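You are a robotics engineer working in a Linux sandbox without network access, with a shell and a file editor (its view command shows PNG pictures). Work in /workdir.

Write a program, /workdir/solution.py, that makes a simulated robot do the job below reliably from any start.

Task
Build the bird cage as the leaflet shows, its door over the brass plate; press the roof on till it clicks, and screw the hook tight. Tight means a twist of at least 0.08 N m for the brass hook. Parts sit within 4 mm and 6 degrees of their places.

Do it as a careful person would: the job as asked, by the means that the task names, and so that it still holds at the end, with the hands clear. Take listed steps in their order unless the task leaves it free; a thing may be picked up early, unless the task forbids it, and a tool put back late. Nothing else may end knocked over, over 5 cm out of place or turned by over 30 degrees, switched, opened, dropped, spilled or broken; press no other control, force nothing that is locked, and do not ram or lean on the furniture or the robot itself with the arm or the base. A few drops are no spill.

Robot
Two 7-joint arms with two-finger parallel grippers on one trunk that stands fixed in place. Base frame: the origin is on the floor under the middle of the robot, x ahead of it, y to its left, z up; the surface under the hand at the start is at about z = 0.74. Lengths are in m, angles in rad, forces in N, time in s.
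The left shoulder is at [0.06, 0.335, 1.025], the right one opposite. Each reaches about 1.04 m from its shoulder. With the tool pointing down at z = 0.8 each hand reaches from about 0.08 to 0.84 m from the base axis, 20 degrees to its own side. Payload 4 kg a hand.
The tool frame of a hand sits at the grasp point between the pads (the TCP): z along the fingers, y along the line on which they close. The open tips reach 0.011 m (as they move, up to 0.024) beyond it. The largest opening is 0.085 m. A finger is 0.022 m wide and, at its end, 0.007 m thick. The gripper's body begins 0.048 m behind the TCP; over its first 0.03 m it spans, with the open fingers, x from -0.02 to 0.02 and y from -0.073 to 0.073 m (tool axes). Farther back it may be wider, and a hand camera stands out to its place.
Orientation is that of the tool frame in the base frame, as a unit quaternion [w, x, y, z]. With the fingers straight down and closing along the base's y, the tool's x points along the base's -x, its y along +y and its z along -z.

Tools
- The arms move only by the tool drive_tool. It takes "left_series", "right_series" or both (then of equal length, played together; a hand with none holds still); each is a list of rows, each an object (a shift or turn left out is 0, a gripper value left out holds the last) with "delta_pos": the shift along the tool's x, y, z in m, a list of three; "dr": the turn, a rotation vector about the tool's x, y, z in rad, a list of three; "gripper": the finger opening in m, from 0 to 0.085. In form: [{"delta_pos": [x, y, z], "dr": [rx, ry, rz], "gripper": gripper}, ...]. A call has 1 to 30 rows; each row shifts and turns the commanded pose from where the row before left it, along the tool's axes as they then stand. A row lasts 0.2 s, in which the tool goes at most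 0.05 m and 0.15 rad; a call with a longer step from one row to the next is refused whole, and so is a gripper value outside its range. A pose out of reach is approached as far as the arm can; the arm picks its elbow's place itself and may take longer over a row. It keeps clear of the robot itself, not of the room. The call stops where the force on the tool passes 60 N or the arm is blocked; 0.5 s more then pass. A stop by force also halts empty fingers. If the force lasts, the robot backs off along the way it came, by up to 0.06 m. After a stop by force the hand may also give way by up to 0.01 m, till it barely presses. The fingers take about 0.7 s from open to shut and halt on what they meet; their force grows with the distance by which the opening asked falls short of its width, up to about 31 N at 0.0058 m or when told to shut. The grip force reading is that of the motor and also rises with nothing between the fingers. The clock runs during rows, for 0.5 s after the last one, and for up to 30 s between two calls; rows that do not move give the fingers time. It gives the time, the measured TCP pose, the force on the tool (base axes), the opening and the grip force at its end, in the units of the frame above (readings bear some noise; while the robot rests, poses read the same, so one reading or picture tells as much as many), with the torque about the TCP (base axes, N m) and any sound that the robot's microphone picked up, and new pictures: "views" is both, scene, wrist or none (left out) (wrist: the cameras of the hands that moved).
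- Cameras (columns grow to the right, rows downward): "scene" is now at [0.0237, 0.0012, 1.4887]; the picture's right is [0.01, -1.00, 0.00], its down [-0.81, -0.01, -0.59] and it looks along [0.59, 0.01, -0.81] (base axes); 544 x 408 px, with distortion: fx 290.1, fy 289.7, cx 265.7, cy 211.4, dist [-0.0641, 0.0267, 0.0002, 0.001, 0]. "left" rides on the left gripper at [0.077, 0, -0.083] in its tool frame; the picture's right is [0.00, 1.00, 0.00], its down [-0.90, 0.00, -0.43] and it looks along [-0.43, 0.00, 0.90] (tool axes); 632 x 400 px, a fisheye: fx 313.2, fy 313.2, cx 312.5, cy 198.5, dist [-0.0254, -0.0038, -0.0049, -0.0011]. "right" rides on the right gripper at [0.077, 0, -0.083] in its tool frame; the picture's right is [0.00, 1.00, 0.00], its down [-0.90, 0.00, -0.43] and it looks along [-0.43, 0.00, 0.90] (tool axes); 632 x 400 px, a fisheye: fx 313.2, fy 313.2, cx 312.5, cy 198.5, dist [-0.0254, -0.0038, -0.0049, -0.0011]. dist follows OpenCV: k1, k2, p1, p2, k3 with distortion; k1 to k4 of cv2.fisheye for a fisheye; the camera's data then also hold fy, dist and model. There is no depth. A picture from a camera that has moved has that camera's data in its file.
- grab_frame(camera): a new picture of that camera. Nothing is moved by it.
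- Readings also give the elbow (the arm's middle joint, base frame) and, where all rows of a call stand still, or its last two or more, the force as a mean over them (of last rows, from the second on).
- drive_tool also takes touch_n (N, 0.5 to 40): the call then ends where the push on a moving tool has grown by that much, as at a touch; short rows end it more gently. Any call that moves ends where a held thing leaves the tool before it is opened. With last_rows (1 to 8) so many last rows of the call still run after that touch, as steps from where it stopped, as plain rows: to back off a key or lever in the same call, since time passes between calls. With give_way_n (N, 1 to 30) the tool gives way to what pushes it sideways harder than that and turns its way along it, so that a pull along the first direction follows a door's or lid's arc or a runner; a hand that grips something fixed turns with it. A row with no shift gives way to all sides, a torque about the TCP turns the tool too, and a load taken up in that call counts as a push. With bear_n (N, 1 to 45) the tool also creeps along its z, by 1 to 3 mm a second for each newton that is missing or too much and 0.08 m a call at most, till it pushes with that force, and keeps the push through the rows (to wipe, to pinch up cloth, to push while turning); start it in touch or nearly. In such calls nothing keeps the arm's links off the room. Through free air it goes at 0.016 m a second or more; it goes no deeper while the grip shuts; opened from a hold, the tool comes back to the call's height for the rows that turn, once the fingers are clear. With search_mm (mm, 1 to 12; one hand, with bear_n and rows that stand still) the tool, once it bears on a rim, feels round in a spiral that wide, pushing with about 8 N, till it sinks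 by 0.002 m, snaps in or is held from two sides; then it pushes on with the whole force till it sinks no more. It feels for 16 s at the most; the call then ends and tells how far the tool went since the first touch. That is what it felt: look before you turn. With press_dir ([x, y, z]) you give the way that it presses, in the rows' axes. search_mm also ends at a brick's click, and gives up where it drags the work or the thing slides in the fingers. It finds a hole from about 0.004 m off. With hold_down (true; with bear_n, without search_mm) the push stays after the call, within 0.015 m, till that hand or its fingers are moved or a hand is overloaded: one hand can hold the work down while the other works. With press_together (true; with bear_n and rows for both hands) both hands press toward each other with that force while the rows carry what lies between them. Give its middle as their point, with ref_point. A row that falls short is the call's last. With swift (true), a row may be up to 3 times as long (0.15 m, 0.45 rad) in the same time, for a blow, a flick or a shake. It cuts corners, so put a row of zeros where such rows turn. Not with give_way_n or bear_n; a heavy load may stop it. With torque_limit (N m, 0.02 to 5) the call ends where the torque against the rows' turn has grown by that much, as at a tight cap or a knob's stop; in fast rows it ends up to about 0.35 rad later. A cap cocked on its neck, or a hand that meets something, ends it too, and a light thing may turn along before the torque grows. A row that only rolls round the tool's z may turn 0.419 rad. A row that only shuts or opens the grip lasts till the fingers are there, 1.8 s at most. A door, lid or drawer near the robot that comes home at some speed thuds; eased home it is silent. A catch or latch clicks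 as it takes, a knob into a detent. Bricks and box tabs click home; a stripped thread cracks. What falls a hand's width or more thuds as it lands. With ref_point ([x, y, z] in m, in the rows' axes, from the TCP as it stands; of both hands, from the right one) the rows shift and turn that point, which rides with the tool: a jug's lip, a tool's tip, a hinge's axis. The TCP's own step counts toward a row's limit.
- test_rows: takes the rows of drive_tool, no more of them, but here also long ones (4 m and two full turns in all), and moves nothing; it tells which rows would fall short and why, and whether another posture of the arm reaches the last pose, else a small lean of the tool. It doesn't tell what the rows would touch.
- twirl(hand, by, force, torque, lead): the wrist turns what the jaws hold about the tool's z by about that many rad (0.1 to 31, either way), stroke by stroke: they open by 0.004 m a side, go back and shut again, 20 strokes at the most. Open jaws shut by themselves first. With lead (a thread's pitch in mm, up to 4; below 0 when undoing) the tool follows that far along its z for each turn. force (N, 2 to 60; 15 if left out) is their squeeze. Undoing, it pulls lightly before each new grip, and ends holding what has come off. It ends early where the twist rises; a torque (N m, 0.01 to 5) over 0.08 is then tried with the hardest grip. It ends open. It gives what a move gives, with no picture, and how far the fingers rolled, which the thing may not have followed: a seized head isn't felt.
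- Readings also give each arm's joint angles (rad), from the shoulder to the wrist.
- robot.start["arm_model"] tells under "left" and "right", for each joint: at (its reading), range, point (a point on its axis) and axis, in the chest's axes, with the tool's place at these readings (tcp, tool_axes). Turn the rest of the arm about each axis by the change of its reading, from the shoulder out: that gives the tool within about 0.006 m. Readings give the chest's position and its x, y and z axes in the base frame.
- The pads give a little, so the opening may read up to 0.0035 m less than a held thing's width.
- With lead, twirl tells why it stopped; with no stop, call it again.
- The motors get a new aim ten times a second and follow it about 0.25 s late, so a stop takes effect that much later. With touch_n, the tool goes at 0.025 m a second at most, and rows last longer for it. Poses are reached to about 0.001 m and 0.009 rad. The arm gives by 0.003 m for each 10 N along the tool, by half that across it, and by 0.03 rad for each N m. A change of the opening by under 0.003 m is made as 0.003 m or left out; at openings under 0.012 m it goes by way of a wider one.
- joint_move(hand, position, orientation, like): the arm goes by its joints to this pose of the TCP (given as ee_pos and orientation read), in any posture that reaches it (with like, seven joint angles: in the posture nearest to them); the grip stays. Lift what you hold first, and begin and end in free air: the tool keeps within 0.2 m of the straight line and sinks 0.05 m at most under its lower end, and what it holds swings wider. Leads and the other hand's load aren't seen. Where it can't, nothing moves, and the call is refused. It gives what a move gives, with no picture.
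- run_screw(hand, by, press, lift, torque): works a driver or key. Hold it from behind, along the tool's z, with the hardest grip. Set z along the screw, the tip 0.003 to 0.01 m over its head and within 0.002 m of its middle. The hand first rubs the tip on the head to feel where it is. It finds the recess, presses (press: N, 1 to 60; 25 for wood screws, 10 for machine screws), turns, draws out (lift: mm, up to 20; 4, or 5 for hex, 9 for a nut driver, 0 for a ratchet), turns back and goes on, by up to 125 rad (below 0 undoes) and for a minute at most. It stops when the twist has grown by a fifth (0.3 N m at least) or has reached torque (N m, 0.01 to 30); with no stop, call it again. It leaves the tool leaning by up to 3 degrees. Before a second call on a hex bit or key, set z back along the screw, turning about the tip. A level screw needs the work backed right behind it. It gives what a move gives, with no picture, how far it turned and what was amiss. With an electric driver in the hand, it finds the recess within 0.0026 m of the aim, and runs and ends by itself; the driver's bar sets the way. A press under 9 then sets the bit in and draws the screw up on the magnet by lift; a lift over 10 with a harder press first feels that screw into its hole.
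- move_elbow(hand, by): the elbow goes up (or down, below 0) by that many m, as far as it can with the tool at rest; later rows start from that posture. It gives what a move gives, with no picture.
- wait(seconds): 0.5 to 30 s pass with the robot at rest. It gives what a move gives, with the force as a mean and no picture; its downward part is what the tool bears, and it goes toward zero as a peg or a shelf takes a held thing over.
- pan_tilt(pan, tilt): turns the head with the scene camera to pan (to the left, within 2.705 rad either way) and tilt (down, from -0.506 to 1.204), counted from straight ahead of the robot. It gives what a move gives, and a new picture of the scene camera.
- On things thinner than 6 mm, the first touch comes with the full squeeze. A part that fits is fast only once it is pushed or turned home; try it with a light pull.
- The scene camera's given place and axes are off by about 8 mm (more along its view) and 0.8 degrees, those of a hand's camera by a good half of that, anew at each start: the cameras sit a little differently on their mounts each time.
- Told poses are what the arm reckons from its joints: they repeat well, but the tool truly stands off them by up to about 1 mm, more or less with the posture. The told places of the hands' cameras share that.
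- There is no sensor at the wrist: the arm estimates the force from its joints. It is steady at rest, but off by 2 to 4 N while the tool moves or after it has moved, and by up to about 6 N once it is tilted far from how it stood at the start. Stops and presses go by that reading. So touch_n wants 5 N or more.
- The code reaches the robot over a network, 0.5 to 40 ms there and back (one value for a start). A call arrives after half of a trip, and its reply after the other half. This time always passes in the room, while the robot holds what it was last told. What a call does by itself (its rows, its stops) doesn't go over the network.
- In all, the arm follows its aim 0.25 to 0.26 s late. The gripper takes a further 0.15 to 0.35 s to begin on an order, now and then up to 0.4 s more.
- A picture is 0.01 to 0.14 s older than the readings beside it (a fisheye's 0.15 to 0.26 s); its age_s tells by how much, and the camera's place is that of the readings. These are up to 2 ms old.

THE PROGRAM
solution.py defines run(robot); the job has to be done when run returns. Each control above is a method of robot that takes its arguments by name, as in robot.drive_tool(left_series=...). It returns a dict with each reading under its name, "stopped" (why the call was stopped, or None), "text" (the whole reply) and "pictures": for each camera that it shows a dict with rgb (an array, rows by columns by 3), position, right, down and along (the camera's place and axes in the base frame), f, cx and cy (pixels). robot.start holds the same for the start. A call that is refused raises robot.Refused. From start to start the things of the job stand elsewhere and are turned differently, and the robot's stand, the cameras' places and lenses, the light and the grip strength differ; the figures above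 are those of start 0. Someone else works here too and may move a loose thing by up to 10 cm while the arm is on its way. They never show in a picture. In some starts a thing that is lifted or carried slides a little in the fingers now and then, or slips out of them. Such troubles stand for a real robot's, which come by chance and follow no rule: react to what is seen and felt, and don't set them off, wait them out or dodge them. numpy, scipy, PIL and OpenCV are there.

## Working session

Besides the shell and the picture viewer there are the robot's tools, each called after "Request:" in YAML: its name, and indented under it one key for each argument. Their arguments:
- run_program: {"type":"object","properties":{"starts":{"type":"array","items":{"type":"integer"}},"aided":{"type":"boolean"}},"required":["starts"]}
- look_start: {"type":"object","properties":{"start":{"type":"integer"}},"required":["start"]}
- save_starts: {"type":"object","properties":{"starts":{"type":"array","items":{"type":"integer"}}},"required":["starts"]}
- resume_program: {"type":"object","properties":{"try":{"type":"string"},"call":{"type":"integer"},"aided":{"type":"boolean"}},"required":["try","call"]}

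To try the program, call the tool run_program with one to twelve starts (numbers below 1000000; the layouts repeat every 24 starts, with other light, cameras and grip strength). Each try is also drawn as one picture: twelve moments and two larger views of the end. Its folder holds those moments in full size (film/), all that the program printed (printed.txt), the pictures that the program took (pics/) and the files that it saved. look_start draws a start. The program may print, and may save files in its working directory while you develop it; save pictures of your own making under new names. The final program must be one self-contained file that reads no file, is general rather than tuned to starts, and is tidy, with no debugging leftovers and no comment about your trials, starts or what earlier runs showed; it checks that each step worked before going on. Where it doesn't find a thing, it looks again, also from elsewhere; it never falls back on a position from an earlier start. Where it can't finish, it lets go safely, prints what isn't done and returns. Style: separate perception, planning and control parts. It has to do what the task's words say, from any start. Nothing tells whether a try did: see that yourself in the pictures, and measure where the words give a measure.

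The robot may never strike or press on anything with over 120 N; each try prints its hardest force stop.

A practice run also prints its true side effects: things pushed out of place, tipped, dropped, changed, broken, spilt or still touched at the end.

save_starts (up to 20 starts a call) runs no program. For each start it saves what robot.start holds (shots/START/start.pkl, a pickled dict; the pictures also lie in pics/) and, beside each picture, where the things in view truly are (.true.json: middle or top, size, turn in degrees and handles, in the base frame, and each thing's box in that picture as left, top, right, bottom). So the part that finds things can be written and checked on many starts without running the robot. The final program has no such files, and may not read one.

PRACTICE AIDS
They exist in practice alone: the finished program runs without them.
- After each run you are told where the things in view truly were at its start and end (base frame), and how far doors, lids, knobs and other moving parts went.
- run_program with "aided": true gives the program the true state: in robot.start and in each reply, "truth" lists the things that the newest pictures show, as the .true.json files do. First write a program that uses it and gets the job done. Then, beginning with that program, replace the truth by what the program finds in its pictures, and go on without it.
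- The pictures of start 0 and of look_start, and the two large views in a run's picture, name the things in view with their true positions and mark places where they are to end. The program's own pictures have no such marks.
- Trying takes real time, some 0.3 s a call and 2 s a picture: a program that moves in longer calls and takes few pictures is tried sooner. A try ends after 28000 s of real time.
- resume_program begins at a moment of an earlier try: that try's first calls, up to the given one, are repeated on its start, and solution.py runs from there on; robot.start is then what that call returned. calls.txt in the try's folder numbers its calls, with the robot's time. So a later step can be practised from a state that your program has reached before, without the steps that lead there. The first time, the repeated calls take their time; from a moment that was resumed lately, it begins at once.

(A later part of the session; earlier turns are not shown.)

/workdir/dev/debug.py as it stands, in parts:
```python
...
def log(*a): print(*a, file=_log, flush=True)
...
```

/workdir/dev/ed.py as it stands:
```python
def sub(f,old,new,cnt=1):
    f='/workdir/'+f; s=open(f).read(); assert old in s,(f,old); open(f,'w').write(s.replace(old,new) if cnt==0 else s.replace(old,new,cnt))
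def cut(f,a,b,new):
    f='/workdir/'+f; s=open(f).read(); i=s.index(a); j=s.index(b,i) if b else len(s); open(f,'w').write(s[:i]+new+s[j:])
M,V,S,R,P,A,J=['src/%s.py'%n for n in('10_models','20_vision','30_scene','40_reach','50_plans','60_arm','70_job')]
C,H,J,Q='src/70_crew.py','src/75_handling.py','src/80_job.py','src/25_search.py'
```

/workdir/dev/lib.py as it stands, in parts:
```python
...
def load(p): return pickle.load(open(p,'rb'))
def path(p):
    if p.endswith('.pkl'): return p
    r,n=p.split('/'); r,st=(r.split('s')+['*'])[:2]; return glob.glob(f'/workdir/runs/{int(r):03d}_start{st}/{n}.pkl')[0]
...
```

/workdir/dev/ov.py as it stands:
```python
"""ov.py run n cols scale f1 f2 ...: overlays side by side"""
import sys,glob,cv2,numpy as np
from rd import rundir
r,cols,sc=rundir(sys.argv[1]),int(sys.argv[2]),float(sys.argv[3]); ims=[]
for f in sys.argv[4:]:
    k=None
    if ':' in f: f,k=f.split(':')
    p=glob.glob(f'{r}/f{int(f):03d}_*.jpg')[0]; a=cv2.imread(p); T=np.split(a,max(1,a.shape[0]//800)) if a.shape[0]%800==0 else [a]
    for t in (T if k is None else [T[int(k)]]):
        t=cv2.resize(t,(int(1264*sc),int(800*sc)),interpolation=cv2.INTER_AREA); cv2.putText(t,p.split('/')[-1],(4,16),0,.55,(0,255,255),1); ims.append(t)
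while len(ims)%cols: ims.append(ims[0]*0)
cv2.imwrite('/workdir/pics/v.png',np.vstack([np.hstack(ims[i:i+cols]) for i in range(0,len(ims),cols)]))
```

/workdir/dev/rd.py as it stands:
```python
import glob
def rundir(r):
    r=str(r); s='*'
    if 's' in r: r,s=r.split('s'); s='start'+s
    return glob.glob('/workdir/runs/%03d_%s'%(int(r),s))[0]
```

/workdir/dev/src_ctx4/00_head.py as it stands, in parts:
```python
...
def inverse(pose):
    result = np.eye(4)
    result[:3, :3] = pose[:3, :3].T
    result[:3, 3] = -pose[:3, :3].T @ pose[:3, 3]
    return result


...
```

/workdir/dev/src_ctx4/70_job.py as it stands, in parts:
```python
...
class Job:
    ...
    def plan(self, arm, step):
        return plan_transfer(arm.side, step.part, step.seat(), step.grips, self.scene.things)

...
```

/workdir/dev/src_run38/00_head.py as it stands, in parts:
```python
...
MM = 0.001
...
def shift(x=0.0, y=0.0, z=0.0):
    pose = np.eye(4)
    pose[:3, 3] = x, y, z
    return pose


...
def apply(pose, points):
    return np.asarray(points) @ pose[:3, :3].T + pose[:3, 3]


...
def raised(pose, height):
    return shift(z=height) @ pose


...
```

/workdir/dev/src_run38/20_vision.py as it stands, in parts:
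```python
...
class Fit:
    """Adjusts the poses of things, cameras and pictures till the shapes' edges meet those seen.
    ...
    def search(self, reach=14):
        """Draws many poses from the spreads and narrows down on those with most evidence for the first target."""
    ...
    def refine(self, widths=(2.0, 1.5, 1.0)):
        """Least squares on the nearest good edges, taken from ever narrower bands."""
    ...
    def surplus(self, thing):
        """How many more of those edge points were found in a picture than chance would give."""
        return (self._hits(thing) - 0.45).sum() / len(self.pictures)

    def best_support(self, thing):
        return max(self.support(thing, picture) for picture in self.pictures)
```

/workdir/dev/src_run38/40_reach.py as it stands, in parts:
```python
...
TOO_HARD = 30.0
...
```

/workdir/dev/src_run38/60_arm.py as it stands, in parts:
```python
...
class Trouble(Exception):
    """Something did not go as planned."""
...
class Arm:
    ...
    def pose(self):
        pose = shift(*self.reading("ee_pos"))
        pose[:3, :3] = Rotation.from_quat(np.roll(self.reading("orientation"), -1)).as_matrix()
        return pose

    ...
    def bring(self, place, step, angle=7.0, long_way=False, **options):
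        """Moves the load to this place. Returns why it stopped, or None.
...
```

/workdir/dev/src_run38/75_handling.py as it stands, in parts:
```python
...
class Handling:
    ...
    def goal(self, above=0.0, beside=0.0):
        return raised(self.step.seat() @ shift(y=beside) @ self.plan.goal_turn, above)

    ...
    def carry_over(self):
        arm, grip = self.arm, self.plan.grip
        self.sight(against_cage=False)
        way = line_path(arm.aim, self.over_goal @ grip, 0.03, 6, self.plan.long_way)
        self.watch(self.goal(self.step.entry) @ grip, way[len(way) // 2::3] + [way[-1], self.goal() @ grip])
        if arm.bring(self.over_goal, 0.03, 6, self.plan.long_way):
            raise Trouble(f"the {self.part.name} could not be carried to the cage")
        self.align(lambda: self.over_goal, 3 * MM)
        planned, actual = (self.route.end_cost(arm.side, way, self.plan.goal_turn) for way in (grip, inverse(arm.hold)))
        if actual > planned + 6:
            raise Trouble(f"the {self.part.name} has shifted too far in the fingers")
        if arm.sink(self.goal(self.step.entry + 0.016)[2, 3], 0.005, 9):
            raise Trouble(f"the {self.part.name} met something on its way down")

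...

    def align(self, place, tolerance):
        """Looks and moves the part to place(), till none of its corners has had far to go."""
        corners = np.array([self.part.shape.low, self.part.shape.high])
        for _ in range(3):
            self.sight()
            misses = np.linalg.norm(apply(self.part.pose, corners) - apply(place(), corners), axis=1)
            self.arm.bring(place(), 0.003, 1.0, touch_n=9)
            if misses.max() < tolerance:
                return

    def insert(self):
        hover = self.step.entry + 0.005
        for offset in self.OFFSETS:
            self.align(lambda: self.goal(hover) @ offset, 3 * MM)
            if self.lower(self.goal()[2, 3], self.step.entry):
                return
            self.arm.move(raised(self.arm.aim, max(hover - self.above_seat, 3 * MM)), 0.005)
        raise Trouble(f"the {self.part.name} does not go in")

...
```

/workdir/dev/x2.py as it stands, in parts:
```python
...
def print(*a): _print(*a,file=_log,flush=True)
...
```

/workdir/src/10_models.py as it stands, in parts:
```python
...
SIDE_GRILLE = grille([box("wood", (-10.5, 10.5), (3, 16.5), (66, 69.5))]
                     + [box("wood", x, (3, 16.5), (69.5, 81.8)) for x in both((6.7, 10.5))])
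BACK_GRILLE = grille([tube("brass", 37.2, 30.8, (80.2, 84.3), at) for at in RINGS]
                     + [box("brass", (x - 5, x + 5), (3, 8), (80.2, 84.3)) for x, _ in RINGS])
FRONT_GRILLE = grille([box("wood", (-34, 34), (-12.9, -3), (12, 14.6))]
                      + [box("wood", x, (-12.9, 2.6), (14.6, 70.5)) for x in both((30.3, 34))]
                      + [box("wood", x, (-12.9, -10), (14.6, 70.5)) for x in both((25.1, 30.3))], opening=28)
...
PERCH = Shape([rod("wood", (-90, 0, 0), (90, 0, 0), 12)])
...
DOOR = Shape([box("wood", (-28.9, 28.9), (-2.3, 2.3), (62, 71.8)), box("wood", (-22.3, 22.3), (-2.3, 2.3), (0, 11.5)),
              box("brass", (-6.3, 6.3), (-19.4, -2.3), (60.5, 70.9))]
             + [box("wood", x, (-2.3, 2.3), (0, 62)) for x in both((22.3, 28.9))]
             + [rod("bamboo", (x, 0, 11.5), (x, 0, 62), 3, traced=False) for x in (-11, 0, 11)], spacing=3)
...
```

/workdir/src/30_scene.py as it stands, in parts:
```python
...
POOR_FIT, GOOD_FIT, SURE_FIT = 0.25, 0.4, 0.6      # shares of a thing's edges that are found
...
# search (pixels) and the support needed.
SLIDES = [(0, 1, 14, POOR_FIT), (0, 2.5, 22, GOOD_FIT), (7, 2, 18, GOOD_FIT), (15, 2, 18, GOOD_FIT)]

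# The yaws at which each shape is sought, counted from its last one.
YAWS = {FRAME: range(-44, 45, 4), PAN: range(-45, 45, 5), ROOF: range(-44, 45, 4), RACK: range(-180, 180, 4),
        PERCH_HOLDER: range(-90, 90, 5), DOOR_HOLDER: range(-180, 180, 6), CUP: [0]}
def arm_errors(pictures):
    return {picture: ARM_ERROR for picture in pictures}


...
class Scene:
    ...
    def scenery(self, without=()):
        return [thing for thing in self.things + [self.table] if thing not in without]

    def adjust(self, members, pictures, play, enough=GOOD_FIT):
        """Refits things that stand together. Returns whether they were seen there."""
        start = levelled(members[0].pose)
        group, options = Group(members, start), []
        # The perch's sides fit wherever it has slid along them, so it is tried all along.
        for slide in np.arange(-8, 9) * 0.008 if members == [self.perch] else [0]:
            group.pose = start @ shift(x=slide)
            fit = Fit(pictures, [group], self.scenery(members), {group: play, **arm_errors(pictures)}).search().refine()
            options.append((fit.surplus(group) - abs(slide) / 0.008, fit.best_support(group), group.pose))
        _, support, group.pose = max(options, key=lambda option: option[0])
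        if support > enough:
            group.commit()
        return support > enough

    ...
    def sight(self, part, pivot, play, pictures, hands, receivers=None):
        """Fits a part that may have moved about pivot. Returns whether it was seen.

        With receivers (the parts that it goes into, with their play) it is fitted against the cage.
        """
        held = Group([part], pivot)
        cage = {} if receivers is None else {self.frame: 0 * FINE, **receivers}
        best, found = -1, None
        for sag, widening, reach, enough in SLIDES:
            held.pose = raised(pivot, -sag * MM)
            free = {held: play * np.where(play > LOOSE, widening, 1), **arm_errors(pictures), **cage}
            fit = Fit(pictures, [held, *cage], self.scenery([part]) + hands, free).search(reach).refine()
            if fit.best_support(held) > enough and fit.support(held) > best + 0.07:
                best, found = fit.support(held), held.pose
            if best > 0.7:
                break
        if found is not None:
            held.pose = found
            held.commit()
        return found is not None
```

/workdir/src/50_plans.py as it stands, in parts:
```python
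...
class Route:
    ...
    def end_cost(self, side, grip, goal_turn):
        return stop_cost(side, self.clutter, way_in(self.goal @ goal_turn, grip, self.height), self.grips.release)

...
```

View /workdir/pics/v.png

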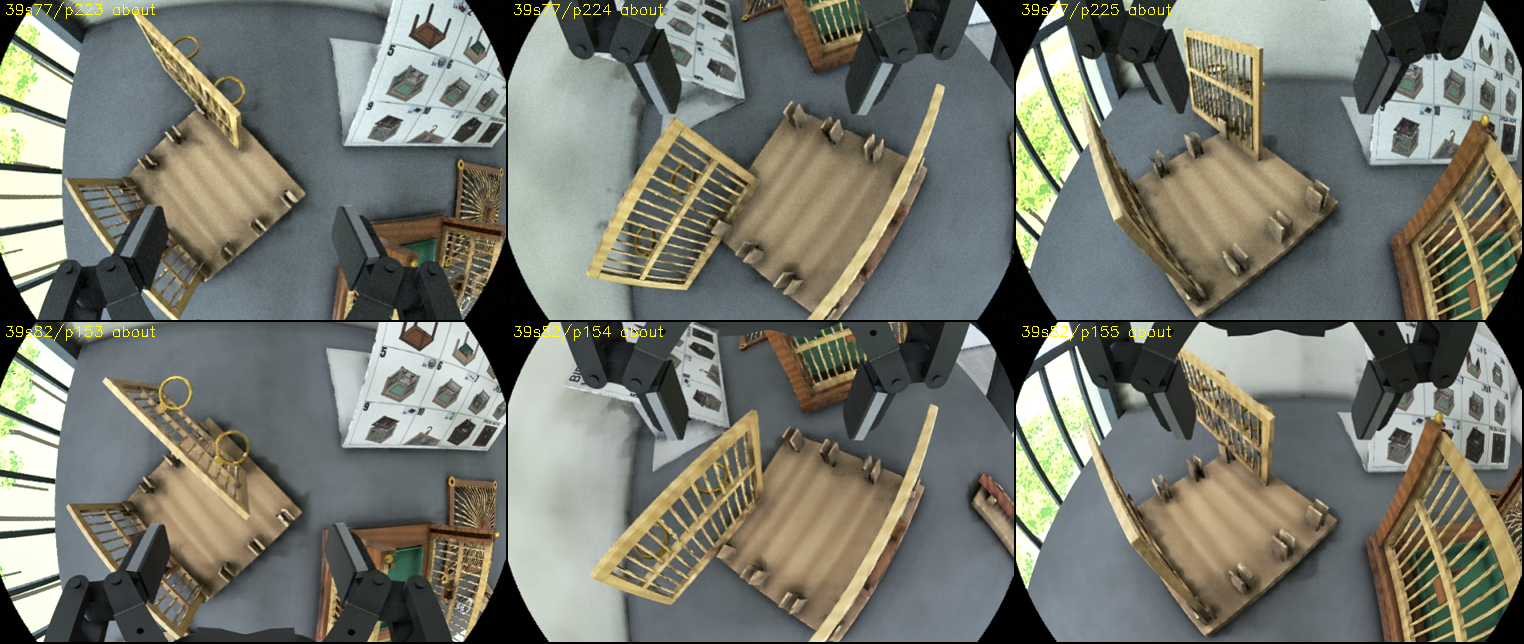

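```bash
cd /workdir && cat > /tmp/e.py <<'E'
exec(open('dev/ed.py').read())
sub(S,'''
# The yaws at which''','''# A long part's sides fit wherever it has crept along them, so it is tried at steps along its length:
# how many to either side, and by how many edge points such a fit has to beat the one in place.
CREEP_STEP = 8 * MM
CREEP = {PERCH: (8, 0), DOOR: (2, 12), SIDE_GRILLE: (4, 12), BACK_GRILLE: (4, 12), FRONT_GRILLE: (4, 12)}

# The yaws at which''')
cut(S,'''        # The perch's sides fit wherever''','''        _, support, group.pose''','''        steps, margin = CREEP.get(members[0].shape, (0, 0))
        for step in range(-steps, steps + 1):
            group.pose = start @ shift(x=step * CREEP_STEP)
            fit = Fit(pictures, [group], self.scenery(members), {group: play, **arm_errors(pictures)}).search().refine()
            merit = fit.surplus(group) - abs(step) - margin * (step != 0)
            options.append((merit, fit.best_support(group), group.pose))
''')
cut(S,'''        best, found = -1, None
        for sag''','''            free = {held''','''        guesses = [(raised(pivot, -sag * MM), *search) for sag, *search in SLIDES]
        if part in self.grilles:
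            guesses += [(shift(*part.pose[:3, 0] * along * MM) @ pivot, 2, 18, GOOD_FIT) for along in SIDE_SLIDES]
        best, found = -1, None
        for held.pose, widening, reach, enough in guesses:
''')
sub(S,'''(15, 2, 18, GOOD_FIT)]
''','''(15, 2, 18, GOOD_FIT)]
SIDE_SLIDES = (-14, 14, -28, 28)    # further guesses for a grille, along its rails (mm)
''')
sub(H,'''        planned, actual = (self.route.end_cost(arm.side, way, self.plan.goal_turn) for way in (grip, inverse(arm.hold)))
        if actual > planned + 6:
            raise Trouble(f"the {self.part.name} has shifted too far in the fingers")
''','')
cut(H,'''            self.sight()
            misses''','''            self.arm.bring(place()''','''            self.sight()
            self.check_hold()
            misses = np.linalg.norm(apply(self.part.pose, corners) - apply(place(), corners), axis=1)
''')
sub(H,'''    def align(self, place''','''    def check_hold(self):
        """Makes sure that the hand can still take the part to its seat as it now sits in the fingers."""
        planned, actual = (self.route.end_cost(self.arm.side, grip, self.plan.goal_turn)
                           for grip in (self.plan.grip, inverse(self.arm.hold)))
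        if actual > planned + 6:
            raise Trouble(f"the {self.part.name} has shifted too far in the fingers")

    def align(self, place''')
E
python3 /tmp/e.py; sed -n '/def sight/,$p' src/30_scene.py; cd dev; OMP_NUM_THREADS=1 python3 replay.py 39 77 back | cut -c1-230 | head -8;  OMP_NUM_THREADS=1 timeout 200 python3 replay.py 39 82 back | cut -c1-230 | head -8
```

```text
    def sight(self, part, pivot, play, pictures, hands, receivers=None):
        """Fits a part that may have moved about pivot. Returns whether it was seen.

        With receivers (the parts that it goes into, with their play) it is fitted against the cage.
        """
        held = Group([part], pivot)
        cage = {} if receivers is None else {self.frame: 0 * FINE, **receivers}
        guesses = [(raised(pivot, -sag * MM), *search) for sag, *search in SLIDES]
        if part in self.grilles:
            guesses += [(shift(*part.pose[:3, 0] * along * MM) @ pivot, 2, 18, GOOD_FIT) for along in SIDE_SLIDES]
        best, found = -1, None
        for held.pose, widening, reach, enough in guesses:
            free = {held: play * np.where(play > LOOSE, widening, 1), **arm_errors(pictures), **cage}
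            fit = Fit(pictures, [held, *cage], self.scenery([part]) + hands, free).search(reach).refine()
            if fit.best_support(held) > enough and fit.support(held) > best + 0.07:
                best, found = fit.support(held), held.pose
            if best > 0.7:
                break
        if found is not None:
            held.pose = found
            held.commit()
        return found is not None


39s77 back grille left
   p054 True foot [-30.8  -0.5  -1.3] rot [-0.2  0.9 -0.1] 0.51 0.52 0.50 0.51 0.92
   p055 True foot [-28.5  -1.   -0.5] rot [-0.2  0.2 -0.2] 0.79/0.91/0.82
   p058 True foot [-27.8  -1.1  -0.4] rot [-0.2  0.1 -0.3] 0.74/0.91/0.80
   p061 True foot [-28.4  -0.8  -0.3] rot [-0.2  0.1 -0.2] 0.74/0.93/0.77
   p064 True foot [-29.3  -0.5  -0.3] rot [-0.1  0.6 -0.2] 0.79/0.92/0.86
   p067 True foot [-32.2  -0.4   0.7] rot [-0.1  1.8 -0.2] 0.78/0.93/0.87
       LOWERED False [ -0.16   0.28 145.83   0.16   0.02   0.06]
39s82 back grille left
   p057 True foot [-32.3  -0.3  -1.7] rot [-0.1  1.1 -0.1] 0.54 0.54 0.54 0.54 0.90
   p058 True foot [-29.7  -0.1  -0.6] rot [ 0.1 -0.   0.1] 0.69/0.91/0.86
   p061 True foot [-29.5   0.5  -0.6] rot [ 0.2 -0.1  0.1] 0.71/0.92/0.84
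   p064 True foot [-30.8   1.6  -0.2] rot [0.6 0.4 0. ] 0.70/0.91/0.79
   p067 True foot [-33.9   1.3   0.9] rot [0.6 1.9 0. ] 0.75/0.93/0.83
       LOWERED False [  0.11   0.2  146.97  -0.1    0.11  -0.03]
   p070 True foot [-54.8  -1.5   7.7] rot [-0.6 10.6 -0.3] 0.74/0.93/0.83
```

```bash
cd /workdir/dev && cat > a.py <<'E'
import glob,re,numpy as np
for f in sorted(glob.glob('/workdir/runs/03[5679]_start*/log.txt')):
    blocks=open(f).read().split('== run ')[1:]
    for b in blocks:
        name=b.split(' cost')[0]
        if '== insert' not in b: continue
        pre,post=b.split('== insert',1); post=re.split('== (?:check|put_back)',post)[0]
        H=lambda t:[np.array(m.split(),float) for m in re.findall(r'HOLD \[([^\]]*)\]',t)]
        h0=H(pre)[-1]; hs=H(post); low=re.findall(r'LOWERED (\w+)',post); ec=re.findall(r'ENDCOST (\S+)',pre)
        if not hs: continue
        d=np.array(hs)-h0; m=abs(d).max(0)
        if len(low)>1 or m[:3].max()>3 or m[3:].max()>3 or (ec and float(ec[-1])>float(ec[0])+2): print(f.split('/')[3],name,'h0',h0,'max change',m.round(1),''.join(l[0] for l in low),ec)
E
python3 a.py | cut -c1-200
```

```text
035_start10 floor pan left h0 [ 2.1  0.1  2.3  1.1 -5.  -0. ] max change [0.7 0.7 2.9 0.5 1.6 0.1] FFFFFFT []
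035_start10 roof right h0 [ 1.9 -0.5  0.9  0.3 -0.3  0.2] max change [1.6 0.4 1.1 0.4 1.4 0.1] FFFFT []
035_start2 perch left h0 [ 4.  -0.9  2.6 -0.1 -2.7 -0.3] max change [ 1.6  0.2  3.1  0.1 16.   0.3] T []
035_start7 roof right h0 [ 0.5 -0.8  0.3 -0.1  0.2  0.2] max change [0.6 0.4 0.2 0.1 0.3 0. ] FT []
036_start24 sliding door right h0 [ 1.8 -0.6  1.1 -0.1 -0.6 -0.4] max change [2.3 0.9 2.9 1.3 3.2 1.3] FFFFFFFT ['2.0', '3.9']
036_start25 second side grille left h0 [ 2.2 -0.6  1.2  0.1 -0.  -0.1] max change [0.2 0.2 0.6 0.2 0.1 0.1] FT ['0.1', '0.1']
036_start26 back grille left h0 [-0.5 -0.7 -0.1  0.   0.1  0.4] max change [4.9 0.4 2.3 0.3 0.2 0.2] FT ['1.7', '1.6']
036_start27 back grille left h0 [-2.   0.2 -0.6 -0.1 -0.2 -0.2] max change [0.8 0.2 0.4 0.1 0.7 0.3] FT ['0.6', '0.6']
036_start27 sliding door right h0 [ 1.8 -1.   1.4  0.1 -1.4 -0.3] max change [7.7 0.7 9.4 1.1 8.7 0.9] FFFT ['2.0', '3.5']
036_start28 back grille left h0 [-0.5 -1.2 -2.2  0.1  0.1  0.2] max change [0.2 0.2 0.8 0.3 0.6 0.3] FT ['0.8', '0.8']
036_start32 floor pan left h0 [ 0.9  0.9 -1.4  1.2  0.5 -0.1] max change [0.7 0.7 1.2 0.3 2.2 0.2] FT ['2.7', '3.7']
036_start34 roof right h0 [ 0.3  0.1  0.4 -0.  -0.   0.2] max change [1.2 0.6 1.  0.4 1.9 0.2] FFFT ['0.0', '0.0']
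037_start48 floor pan left h0 [-1.6 -1.4  1.6 -0.7 -0.1  0. ] max change [0.7 0.2 0.6 0.1 0.8 0.1] T ['2.7', '5.4']
037_start48 back grille left h0 [-3.3 -0.3 -1.1  0.4  3.3  0.5] max change [0.2 0.  0.4 0.1 0.1 0.1] T ['1.7', '4.2']
037_start49 back grille left h0 [-3.2 -1.2  0.1  0.4  0.2  0.4] max change [0.8 0.4 0.4 0.3 1.1 0.4] FT ['1.0', '1.5']
037_start49 perch left h0 [0.  0.8 2.1 0.1 0.  0. ] max change [1.7 0.3 0.4 0.  4.4 0.1] FT ['0.1', '0.1']
037_start50 second seed cup right h0 [-1.8 -1.   0.4  0.2 -0.9 -0.7] max change [0.1 0.1 1.4 0.  1.  0.1] T ['4.8', '7.2']
037_start51 second side grille left h0 [ 1.4 -0.   1.2  0.5 -0.1  1. ] max change [0.7 0.2 0.6 0.6 1.8 0.6] FT ['0.1', '0.1']
037_start53 front grille left h0 [ 6.8 -0.   5.6  0.9  0.5  0.7] max change [0.4 0.3 0.3 0.3 0.8 0.7] FT ['0.1', '0.1']
037_start57 sliding door right h0 [ 2.  -0.6  0.7 -0.1 -1.2 -0.1] max change [0.4 0.1 4.2 0.  4.1 0.2] T ['1.4', '2.9']
039_start72 floor pan left h0 [-0.6  0.8  0.2  1.   0.2 -0.1] max change [0.6 0.3 0.6 0.1 1.5 0.2] T ['2.7', '4.9']
039_start73 floor pan left h0 [-1.4  0.5  0.1  0.7  0.1 -0.1] max change [1.  1.  1.4 0.3 0.7 0.2] T ['2.7', '5.5']
039_start75 roof right h0 [ 1.3 -0.   1.   0.  -0.3  0.2] max change [1.  0.3 1.2 0.2 0.8 0.3] FFT ['0.0', '0.0']
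039_start77 floor pan left h0 [-0.2 -0.5 -0.6  0.8  0.3  0. ] max change [0.9 0.2 3.1 1.5 1.  0.2] T ['2.7', '4.1']
039_start77 back grille left h0 [-2.4  0.1 -3.1  0.1 -0.1 -0. ] max change [10.5  0.7  7.4  0.8 29.3  0.8] FFFFFFFFFFFF ['0.8', '0.9']
039_start77 back grille left h0 [-0.5 -0.1 -0.3 -0.   0.  -0.1] max change [11.8  0.9  5.6  0.4 26.6  1.9] FFF ['0.7', '0.7']
039_start78 first side grille left h0 [ 0.6 -0.5  1.2  0.2 -0.  -0.1] max change [0.7 0.1 0.2 0.5 0.6 0.3] FT ['0.2', '0.2']
039_start78 second seed cup right h0 [-2.1  0.1  1.6 -0.1 -0.6 -0.3] max change [0.1 0.3 0.5 0.  0.3 0.2] T ['4.9', '8.0']
039_start80 first side grille left h0 [-3.  -1.   3.7  1.2  5.9  1.2] max change [0.3 0.1 0.1 0.1 0.  0.1] T ['0.1', '2.9']
039_start82 second side grille left h0 [ 0.7 -0.6  0.8 -0.2  0.   0.1] max change [0.1 0.5 0.6 0.1 0.3 0.1] FT ['0.1', '0.1']
039_start82 back grille left h0 [-1.7 -0.3 -1.7 -0.   0.   0. ] max change [31.7  0.9  3.   3.9 36.5  3.3] FFFFFFFFF ['0.8', '0.8']
```

```bash
cd /workdir && cat > /tmp/e.py <<'E'
exec(open('dev/ed.py').read())
sub(H,'''            self.check_hold()
            misses''','''            misses''')
sub(H,'''        self.align(lambda: self.over_goal, 3 * MM)
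''','''        self.align(lambda: self.over_goal, 3 * MM)
        self.check_hold(6)
''')
cut(H,'''    def check_hold(self):''','''            raise Trouble(f"the {self.part.name} has shifted''','''    def check_hold(self, allowance):
        """Makes sure that the way to the seat has not become much harder by a slide in the fingers."""
        planned, actual = (self.route.end_cost(self.arm.side, grip, self.plan.goal_turn)
                           for grip in (self.plan.grip, inverse(self.arm.hold)))
        if actual > planned + allowance:
''')
sub(H,'''        for offset in self.OFFSETS:
            self.align(lambda: self.goal(hover) @ offset, 3 * MM)
''','''        for attempt, offset in enumerate(self.OFFSETS):
            self.align(lambda: self.goal(hover) @ offset, 3 * MM)
            if attempt:
                self.check_hold(TOO_HARD)
''')
E
python3 /tmp/e.py; awk '/== run hook/{s=1} s' runs/039_start81/log.txt | sed -E 's/ q \[[^]]*\]//; s/ +/ /g' | cut -c1-200 | tail -32
```

```text
 #641 l drive 5 [0.4877, 0.087, 1.082] F [-0.5, 1.5, 0.6] [0.07, -0.3, -0.01] w 0.0851 ey 0.27 t 1250.6
 #642 l drive 1 [0.4871, 0.0869, 1.1197] F [-1.3, -1.1, 1.5] [0.3, 0.01, 0.14] w 0.0851 ey 0.25 t 1251.5
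 #643 l joint 0 [0.3297, 0.38, 1.1395] F [-2.5, -0.8, 0.2] [0.28, -0.52, 0.02] w 0.0851 ey 0.32 t 1258.2
 #644 r twirl 0 {'by': 15, 'force': 15, 'torque': 0.18, 'lead': 1.0} [0.611, -0.0152, 1.0032] F [-0.5, -1.1, 0.5] [0.09, -0.28, 0.08] w 0.0392 ey -0.14 t 1321.0
 >> fingers rolled: 14.992 | strokes: 6
 #645 r twirl 0 {'by': 15, 'force': 15, 'torque': 0.18, 'lead': 1.0} [0.6112, -0.0152, 1.0011] F [-1.4, -1.4, 0.0] [0.27, -0.34, 0.37] w 0.0392 ey -0.14 t 1380.9
 >> fingers rolled: 12.566 | strokes: 5
 #646 r twirl 0 {'by': 15, 'force': 15, 'torque': 0.18, 'lead': 1.0} [0.6112, -0.015, 0.9987] F [-0.1, -2.6, -0.7] [0.57, -0.21, 0.24] w 0.0392 ey -0.19 t 1445.5
 >> fingers rolled: 10.105 | strokes: 6 | stopped: the twist at the wrist rose to the torque asked for
 #647 r twirl 0 {'by': 15, 'force': 15, 'torque': 0.18, 'lead': 1.0} [0.6113, -0.015, 0.9988] F [0.2, -2.0, -1.2] [0.58, -0.13, 0.06] w 0.0389 ey -0.18 t 1457.8
 >> fingers rolled: 0.017 | strokes: 2 | stopped: the twist at the wrist rose to the torque asked for
 #648 r drive 1 [0.6113, -0.015, 0.9988] F [0.2, -2.0, -1.2] [0.57, -0.13, 0.06] w 0.0851 ey -0.18 t 1459.1
 #649 r drive 4 [0.6114, -0.0148, 1.0387] F [-0.2, -1.2, -1.8] [0.2, -0.25, -0.08] w 0.0851 ey -0.18 t 1460.5
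 #650 l joint 0 [0.4582, 0.1121, 1.0929] F [-1.6, -2.6, 1.8] [0.5, -0.2, 0.34] w 0.0851 ey 0.35 t 1467.7
 #651 l drive 3 [0.5031, 0.074, 1.0771] F [-3.4, -0.8, 0.5] [0.14, -0.38, 0.28] w 0.0851 ey 0.33 t 1468.8
== check hook 
 #653 p155 right check hook
 #655 p156 left check hook
 FIT hook:0.23/0.64 cage frame:0.30/0.48 | hook [-0.3 -0.4 -0.2 -0.2 0.1 -0. ] cage frame [0. 0. 0. 0. 0. 0.] n 234
 FIT hook:0.61/0.70 cage frame:0.45/0.38 | hook [-5.5 3.9 1.7 -0.3 0. 0. ] cage frame [0. 0. 0. 0. 0. 0.] n 249
 FIT hook:0.12/0.32 cage frame:0.47/0.44 | hook [-4.6 4.1 -3.1 0.3 -0.9 0. ] cage frame [0. 0. 0. 0. 0. 0.] n 206
 FIT hook:0.00/0.00 cage frame:0.48/0.43 | hook [0. 0. 0. 0. 0. 0.] cage frame [0. 0. 0. 0. 0. 0.] n 135
 FIT cage frame:0.44/0.39 | cage frame [-0.5 -0.3 0. 0. 0. 0.4] n 129
 FIT hook:0.58/0.69 cage frame:0.50/0.46 | hook [ 0.2 0.3 -0.2 0. 0.1 0. ] cage frame [0. 0. 0. 0. 0. 0.] n 251
 FIT hook:0.61/0.70 cage frame:0.55/0.47 | hook [ 0.1 0.3 -0.3 -0.1 0.3 0. ] cage frame [0. 0. 0. 0. 0. 0.] n 252
 FIT hook:0.57/0.70 cage frame:0.50/0.49 | hook [0.1 0.3 6.4 0. 0. 0. ] cage frame [0. 0. 0. 0. 0. 0.] n 253
 FIT hook:0.27/0.29 cage frame:0.45/0.49 | hook [0.5 1. 2.3 1. 0.3 0. ] cage frame [0. 0. 0. 0. 0. 0.] n 216
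TROUBLE the hook is not seen in its place #655
 #656 l drive 5 [0.4576, 0.1126, 1.0923] F [-2.2, -1.6, 0.7] [0.35, -0.22, 0.3] w 0.0851 ey 0.35 t 1479.8
 #657 l joint 0 [0.3297, 0.3803, 1.1405] F [0.4, -1.9, 1.0] [0.43, -0.03, 0.1] w 0.0851 ey 0.33 t 1486.8
 #658 r drive 2 [0.589, -0.0283, 1.0751] F [-0.7, -1.6, 0.2] [0.26, -0.18, 0.09] w 0.0851 ey -0.19 t 1487.7
 #659 r joint 0 [0.3304, -0.3803, 1.1395] F [0.0, -1.1, -1.1] [0.39, 0.0, 0.18] w 0.0851 ey -0.33 t 1491.3
```

```bash
cd /workdir && for s in 72 80; do echo "--- $s"; grep -B14 -A1 -m2 "^TROUBLE" runs/039_start$s/log.txt | sed -E 's/ q \[[^]]*\]//; s/ +/ /g' | cut -c1-200; done
```

```text
--- 72
 FIT sliding door:0.68 | sliding door [-0. 0.6 0. 0.3 0. 0.1] n 91
 FIT hook:0.63 | hook [ 0.2 -0.2 0. 0.1 0. -0.5] n 78
 FIT door holder:0.58 | door holder [-0.2 -0.4 0. 0. 0. 0.1] n 173
 #492 r drive 1 [0.4444, -0.2991, 0.875] F [-0.2, 1.1, -1.2] [-0.3, -0.09, 0.22] w 0.0319 ey -0.45 t 956.8
 #493 r drive 8 {'touch_n': 9} [0.4549, -0.2987, 0.8365] F [-1.2, 1.3, 0.1] [-0.33, -0.37, -0.01] w 0.0319 ey -0.44 t 958.9
 #494 r drive 1 [0.4549, -0.2987, 0.8367] F [-1.1, 1.3, 0.2] [-0.33, -0.36, -0.02] w 0.014 ey -0.44 t 960.2
== lift sliding door 
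 #495 r drive 11 [0.4548, -0.2991, 1.0225] F [0.9, 1.3, -1.4] [-0.33, 0.01, -0.14] w 0.014 ey -0.44 t 963.0
== carry_over sliding door 
 #497 p121 right carry_over sliding door
 FIT sliding door:0.25 | sliding door [-0.6 0.4 -0.4 0.2 0.6 0.3] n 72
 FIT sliding door:0.29 | sliding door [-0.8 0.2 -0.1 0.3 0.7 0.3] n 67
 FIT sliding door:0.30 | sliding door [-2.6 0.1 -6.8 0.3 0.7 0.3] n 75
 FIT sliding door:0.21 | sliding door [-1. 0.1 -3. 0. 0.7 0.4] n 77
TROUBLE the sliding door is not seen in the hand #497
== put_back sliding door 
--- 80
 FIT floor pan:0.87 | floor pan [-0.9 0.3 0. 0. 0. -0.3] n 103
 #50 l drive 1 [0.4587, 0.1973, 0.8153] F [0.7, 0.9, 1.2] [-0.05, 0.14, 0.09] w 0.0296 ey 0.27 t 167.0
 #51 l drive 8 {'touch_n': 9} [0.4589, 0.1974, 0.7752] F [0.1, 0.6, -0.1] [0.04, -0.03, 0.09] w 0.0296 ey 0.26 t 169.3
 #52 l drive 1 [0.4589, 0.1975, 0.775] F [-0.1, 0.6, -0.1] [0.05, -0.05, 0.1] w 0.0029 ey 0.26 t 170.7
== lift floor pan 
 #53 l drive 13 [0.4585, 0.1977, 0.9798] F [0.7, 1.6, 0.0] [-0.15, 0.08, -0.02] w 0.0029 ey 0.30 t 174.0
== carry_over floor pan 
 #55 p012 left carry_over floor pan
 FIT floor pan:0.83 | floor pan [ 0.4 -0.9 1.7 0.4 -0.1 -0. ] n 69
 HOLD [ 0.3 -0.6 1.6 0.2 -0.1 -0.1] 0.1s
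 #56 r joint 0 [0.5006, -0.2184, 1.03] F [4.3, 3.2, 5.8] [-0.73, 0.89, 0.39] w 0.0851 ey -0.43 t 184.6
 #57 r drive 5 [0.5232, -0.1776, 0.8981] F [4.2, 3.4, 5.5] [-0.75, 1.0, 0.41] w 0.0851 ey -0.46 t 186.1
 #58 l drive 10 [0.5461, 0.0014, 0.981] F [1.0, -0.1, 1.9] [0.2, 0.23, -0.04] w 0.0 ey 0.19 t 188.8
 >> heard: thud | stopped in row 10 (left hand): the held thing left the tool; the commanded pose is now the measured one
TROUBLE the floor pan slipped out of the fingers #59
== put_back floor pan 
--
 FIT cage frame:0.92/0.89 | cage frame [ 0.3 -0.9 0. 0. 0. 0. ] n 577
 FIT floor pan:0.85/0.87 cage frame:0.91/0.94 | floor pan [ 1.9 2.2 1.9 1.1 -5.9 0.2] cage frame [0. 0. 0. 0. 0. 0.] n 769
 HOLD [ 2. 1.6 2.7 1.2 -5.5 -0.3] 1.5s
 BRING [ 1.67 0.47 -4.91 -1.32 -5.74 -0.3 ]
 #149 r drive 8 {'touch_n': 9} [0.546, -0.0431, 0.9818] F [2.1, 1.2, 0.3] [-0.08, 0.46, -0.06] w 0.0029 ey -0.26 t 419.2
 #151 p030 right carry_over floor pan
 #153 p031 left carry_over floor pan
 FIT cage frame:0.80/0.92 | cage frame [ 0.1 0.2 0. 0. 0. -0. ] n 597
 FIT floor pan:0.88/0.90 cage frame:0.76/0.94 | floor pan [-0.2 0.3 0.4 -0. 0. 0. ] cage frame [0. 0. 0. 0. 0. 0.] n 810
 HOLD [ 1.7 1.9 3.1 1.2 -5.5 -0.2] 1.5s
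 BRING [ 1.08 0.65 -0.42 -0.12 -0.23 -0.18]
 #154 r drive 4 {'touch_n': 9} [0.5451, -0.0418, 0.9826] F [2.4, 1.2, -0.3] [-0.06, 0.56, -0.19] w 0.0029 ey -0.26 t 424.2
 ENDCOST 2.7
 ENDCOST inf
TROUBLE the floor pan has shifted too far in the fingers #154
== put_back floor pan 
```

```bash
cd /workdir/dev && cat > a.py <<'E'
import glob,re,numpy as np,collections
D=collections.defaultdict(list); M=collections.defaultdict(list); C=collections.defaultdict(list);L=collections.defaultdict(list)
for f in sorted(glob.glob('/workdir/runs/03[679]_start*/log.txt')):
    for b in open(f).read().split('== run ')[1:]:
        name=re.sub('first |second | left| right','',b.split(' cost')[0])
        pre=b.split('== lift')[0]
        L[name]+=[float(x) for x in re.findall(r'FIT (?:first |second )?%s:([\d.]+) '%name,pre)]
        if '== carry_over' not in b: continue
        t=b.split('== carry_over')[1]; first=re.split('HOLD|TROUBLE',t)[0]
        s=[float(x) for x in re.findall(r'FIT [a-z ]+:([\d.]+) ',first)]
        if s: D[name].append(s[0] if s[0]>.25 and max(s)<s[0]+.07 else max(s))
        for seg in re.split('== check|== put_back',t)[0].split('HOLD')[1:-1]:
            s=[max(map(float,x.split('/'))) for x in re.findall(r'FIT (?:first |second )?%s:([\d./]+) '%name,seg)]
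            if s: M[name].append(max(s))
        if '== check' in t:
            s=[max(map(float,x.split('/'))) for x in re.findall(r'FIT (?:first |second )?%s:([\d./]+) '%name,t.split('== check')[1].split('CHECK')[0])]
            if s: C[name].append(max(s))
for T,n in ((L,'locate'),(D,'first'),(M,'multi'),(C,'check')):
    print(n)
    for k,v in T.items(): print('  %-14s n=%3d'%(k,len(v)),np.sort(v)[:7],'median',np.median(v))
E
python3 a.py; python3 ov.py 39s72 2 0.6 $(ls ../runs/039_start72 | grep -E "^f.*p121" | head -1 | cut -c2-4) $(ls ../runs/039_start73 >/dev/null; grep -A1 "== carry_over sliding" ../runs/039_start72/log.txt | grep -oE "p[0-9]{3}" | tail -1 | xargs -I{} sh -c 'ls ../runs/039_start72 | grep -E "^f.*{}" | head -1 | cut -c2-4')
```

```text
locate
  floor pan      n= 84 [0.61 0.63 0.66 0.66 0.67 0.69 0.7 ] median 0.81
  side grille    n=224 [0.54 0.62 0.62 0.64 0.65 0.69 0.71] median 0.88
  back grille    n= 76 [0.43 0.49 0.51 0.52 0.53 0.53 0.55] median 0.85
  seed cup       n=140 [0.   0.   0.71 0.83 0.83 0.85 0.85] median 0.9
  perch          n=407 [0.21 0.23 0.24 0.25 0.25 0.26 0.27] median 0.56
  front grille   n= 70 [0.67 0.69 0.7  0.71 0.72 0.73 0.74] median 0.86
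  sliding door   n= 80 [0.11 0.19 0.3  0.38 0.4  0.41 0.51] median 0.81
  roof           n= 70 [0.06 0.64 0.64 0.68 0.69 0.69 0.69] median 0.76
  hook           n= 66 [0.59 0.66 0.72 0.72 0.72 0.73 0.73] median 0.8
first
  floor pan      n= 39 [0.49 0.53 0.58 0.69 0.7  0.71 0.73] median 0.81
  side grille    n= 73 [0.62 0.68 0.71 0.71 0.71 0.72 0.73] median 0.82
  back grille    n= 38 [0.48 0.51 0.54 0.63 0.67 0.77 0.81] median 0.89
  seed cup       n= 68 [0.81 0.87 0.87 0.88 0.88 0.88 0.88] median 0.92
  perch          n= 35 [0.67 0.72 0.73 0.78 0.79 0.81 0.81] median 0.88
  front grille   n= 34 [0.6  0.62 0.65 0.65 0.68 0.68 0.71] median 0.79
  sliding door   n= 36 [0.27 0.3  0.36 0.52 0.55 0.55 0.57] median 0.765
  roof           n= 33 [0.57 0.58 0.61 0.62 0.63 0.65 0.65] median 0.7
  hook           n= 31 [0.8  0.82 0.82 0.82 0.83 0.84 0.84] median 0.86
multi
  floor pan      n=116 [0.51 0.52 0.53 0.58 0.59 0.6  0.61] median 0.81
  side grille    n=257 [0.73 0.77 0.79 0.79 0.79 0.8  0.8 ] median 0.89
  back grille    n=205 [0.29 0.31 0.32 0.33 0.34 0.35 0.35] median 0.78
  seed cup       n=207 [0.77 0.79 0.79 0.82 0.82 0.82 0.82] median 0.89
  perch          n=110 [0.35 0.37 0.68 0.72 0.73 0.73 0.73] median 0.86
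  front grille   n=117 [0.78 0.79 0.8  0.8  0.81 0.82 0.82] median 0.88
  sliding door   n=127 [0.5  0.52 0.55 0.55 0.56 0.58 0.59] median 0.78
  roof           n=107 [0.55 0.6  0.61 0.63 0.63 0.65 0.68] median 0.77
  hook           n= 93 [0.66 0.67 0.68 0.68 0.69 0.7  0.7 ] median 0.79
check
  floor pan      n= 36 [0.54 0.67 0.67 0.69 0.69 0.7  0.7 ] median 0.795
  side grille    n= 72 [0.74 0.75 0.76 0.76 0.76 0.77 0.78] median 0.9
  back grille    n= 35 [0.63 0.66 0.68 0.68 0.72 0.74 0.74] median 0.83
  seed cup       n= 68 [0.82 0.87 0.88 0.88 0.88 0.88 0.88] median 0.91
  perch          n= 35 [0.53 0.74 0.76 0.78 0.78 0.79 0.79] median 0.84
  front grille   n= 34 [0.79 0.82 0.83 0.85 0.86 0.86 0.86] median 0.885
  sliding door   n= 35 [0.39 0.41 0.44 0.46 0.47 0.47 0.49] median 0.55
  roof           n= 33 [0.68 0.71 0.72 0.73 0.75 0.75 0.77] median 0.79
  hook           n= 31 [0.59 0.6  0.65 0.68 0.69 0.7  0.7 ] median 0.74
```

View /workdir/pics/v.png

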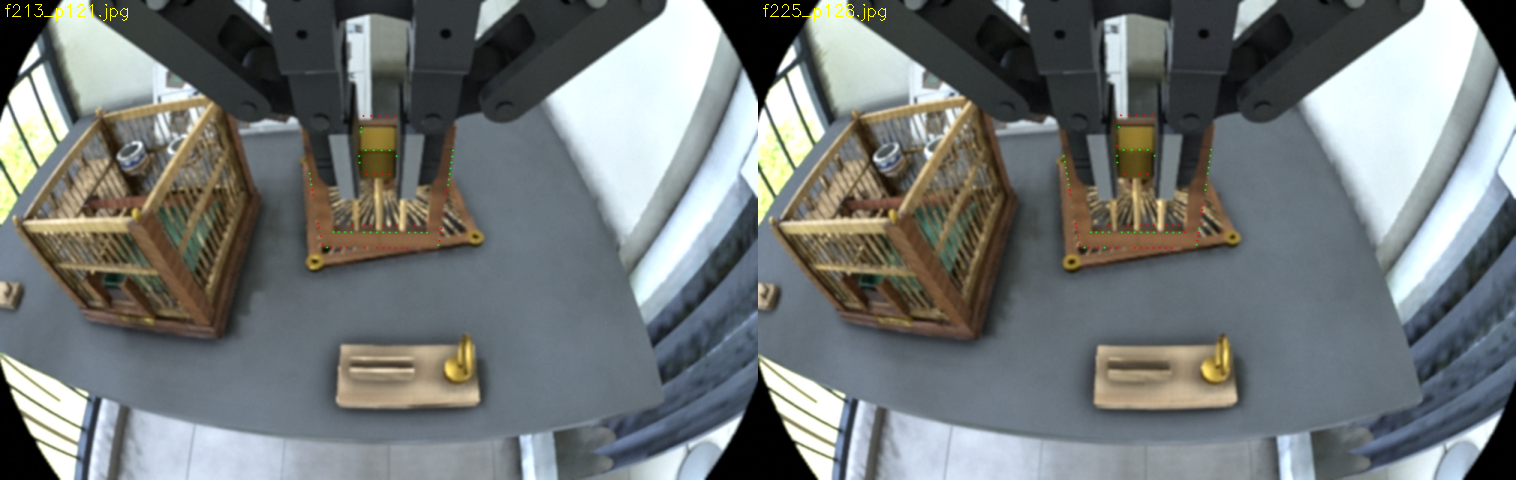

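```bash
cd /workdir/dev && cat > a.py <<'E'
import glob,re,numpy as np,collections
for f in sorted(glob.glob('/workdir/runs/03[679]_start*/log.txt')):
    for b in open(f).read().split('== run ')[1:]:
        name=re.sub('first |second | left| right','',b.split(' cost')[0])
        pre=b.split('== lift')[0].split('TROUBLE')[0]
        s=[float(x) for x in re.findall(r'FIT (?:first |second )?%s:([\d.]+) '%name,pre)]
        if name!='perch' and s and min(s)<0.62: print(f.split('/')[3],name,s,re.findall(r'p\d\d\d',pre), 'lift' if '== lift' in b.split('TROUBLE')[0] else 'TROUBLE')
E
python3 a.py; cat recheck.py | head -30
```

```text
036_start24 sliding door [0.53, 0.51] ['p160', 'p161'] lift
036_start25 back grille [0.63, 0.58] ['p076', 'p077'] lift
036_start27 sliding door [0.3] ['p159'] TROUBLE
036_start27 sliding door [0.55, 0.19] ['p164', 'p165'] TROUBLE
036_start27 sliding door [0.74, 0.11] ['p170', 'p171'] TROUBLE
036_start27 sliding door [0.38] ['p176'] TROUBLE
036_start27 sliding door [0.41, 0.4] ['p181', 'p182'] TROUBLE
036_start34 back grille [0.53, 0.53] ['p052', 'p053'] lift
037_start54 side grille [0.54, 0.84, 0.89, 0.89] ['p021', 'p022'] lift
037_start57 seed cup [0.85, 0.0] ['p082', 'p083'] TROUBLE
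039_start73 seed cup [0.89, 0.0] ['p074', 'p075'] TROUBLE
039_start75 back grille [0.58, 0.49] ['p055', 'p056'] lift
039_start77 back grille [0.56, 0.51] ['p052', 'p053'] lift
039_start77 back grille [0.55, 0.52] ['p173', 'p174'] lift
039_start78 roof [0.85, 0.06] ['p130', 'p131'] TROUBLE
039_start79 hook [0.59, 0.74] ['p138', 'p139'] lift
039_start81 floor pan [0.71, 0.61] ['p010', 'p011'] lift
039_start82 back grille [0.6, 0.43] ['p055', 'p056'] lift
"""recheck.py RUN STARTS PART: replays the checks"""
from replay import *
for st in sys.argv[2].split(','):
    run=f'{sys.argv[1]}s{st}'
    for c in sightings(run):
        if re.search(sys.argv[3],c['part']) and 'check' in c:
            s,cams=state_scene(run,c['call']); by={t.name:t for t in s.things}; part=by[c['part']]; s.put_in(part,s.frame)
            step=[x for x in leaflet(s) if x.part is part][0]
            Ps=[pic(f'{run}/{n}',cams) for n in c['check']]; d=load(path(Ps[0].name))
            for t in s.things: t.pose=d['things'][t.name]
            tool=toolpose(Ps[0].name,c['side']); hand=[Thing('hand',hand_shape(round(d['state'][c['side']+'_gripper_width'],3)),tool)]
            del FITS[:]
            ok=s.sight(part,part.pose,spread(2,2,2,1.5,1.5,1.5),Ps,hand,{})
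            pl=min((step.seat()@turn('z',y) for y in step.grips.turns),key=lambda p:gap(p,part.pose)[1])
            print(run,c['part'],ok,mmdeg(inverse(pl)@part.pose).round(1),'%.1f'%(gap(pl,part.pose)[0]/MM),' '.join('/'.join('%.2f'%f.support(f.targets[0],P) for P in Ps) for f in FITS))
```

```bash
cd /workdir && awk '/== insert hook/{s=1} s' runs/039_start81/log.txt | sed -E 's/ q \[[^]]*\]//; s/ +/ /g' | cut -c1-260 | head -18; cd dev; cat > a.py <<'E'
from lib import *
for st in (81,74,75,83):
  last=None
  for i in range(0,200):
    try: d=load(path(f'39s{st}/p{i:03d}'))
    except IndexError: break
    tr=[t for t in d['truth'] if t['name']=='cage frame']
    if tr and (last is None or tr[0]['centre']!=last): last=tr[0]['centre']; print(st,i,d['tag'],last,tr[0]['yaw'])
E
python3 a.py
```

```text
== insert hook 
 #626 p151 right insert hook
 #628 p152 left insert hook
 FIT cage frame:0.57/0.52 | cage frame [ 0.9 0.3 0. 0. 0. -0.3] n 123
 FIT hook:0.81/0.52 cage frame:0.48/0.57 roof:0.83/0.56 | hook [ 0.1 -0. 0. -0. -0.3 0.7] cage frame [0. 0. 0. 0. 0. 0.] roof [ 0.9 0.7 0.2 -0.1 -0.1 0.8] n 917
 HOLD [ 0.8 0.5 -0.6 -0.4 -1. -0.2] 2.6s
 BRING [ 0.45 0.1 11.42 -0.2 0.43 -0.82]
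 #629 r drive 5 {'touch_n': 9} [0.6149, -0.0193, 1.014] F [-0.4, -0.5, -1.4] [0.38, -0.26, 0.11] w 0.0259 ey -0.18 t 1230.3
 #631 p153 right insert hook
 #633 p154 left insert hook
 FIT cage frame:0.53/0.48 | cage frame [ 0.4 -0.2 0. 0. 0. -0.2] n 147
 FIT hook:0.82/0.56 cage frame:0.50/0.49 roof:0.82/0.58 | hook [-0.1 -0. 0.2 -0. 0.4 0.3] cage frame [0. 0. 0. 0. 0. 0.] roof [ 1. 0.5 0.3 -0.1 -0.1 0.9] n 903
 HOLD [ 0.7 0.4 -0.5 -0.4 -0.6 0.2] 2.6s
 BRING [ 0.05 0.43 0.16 -0.22 -0.59 -0.66]
 #634 r drive 4 {'touch_n': 9} [0.6151, -0.02, 1.014] F [-1.6, -0.4, -1.4] [0.31, -0.4, 0.07] w 0.0259 ey -0.18 t 1236.3
 #635 r drive 9 {'touch_n': 6} [0.6145, -0.0197, 1.005] F [-1.3, -1.1, 0.3] [0.47, -0.31, 0.18] w 0.0259 ey -0.18 t 1238.8
 >> stopped in row 9 (right hand): the force on the tool changed by as much as was asked; the commanded pose now lies on the row's line, as far along as the tool got
 #636 r drive 5 {'bear_n': 8, 'search_mm': 3, 'press_dir': [-0.00793457513694201, 0.010240175716370903, 0.9999160871386633]} [0.6097, -0.0158, 1.005] F [-5.5, 2.7, 0.4] [0.41, -0.27, 0.0] w 0.0259 ey -0.19 t 1244.0
81 0  [0.615, -0.02, 0.834] -90.0
81 155 check hook [0.611, -0.016, 0.834] -88.0
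74 0  [0.615, -0.02, 0.834] -90.0
74 95 check second seed cup [0.614, -0.024, 0.834] -91.0
75 0  [0.615, -0.02, 0.834] -90.0
75 156 check hook [0.613, -0.018, 0.834] -91.0
83 0  [0.615, -0.02, 0.834] -90.0
83 150 check hook [0.614, -0.019, 0.834] -89.0
```

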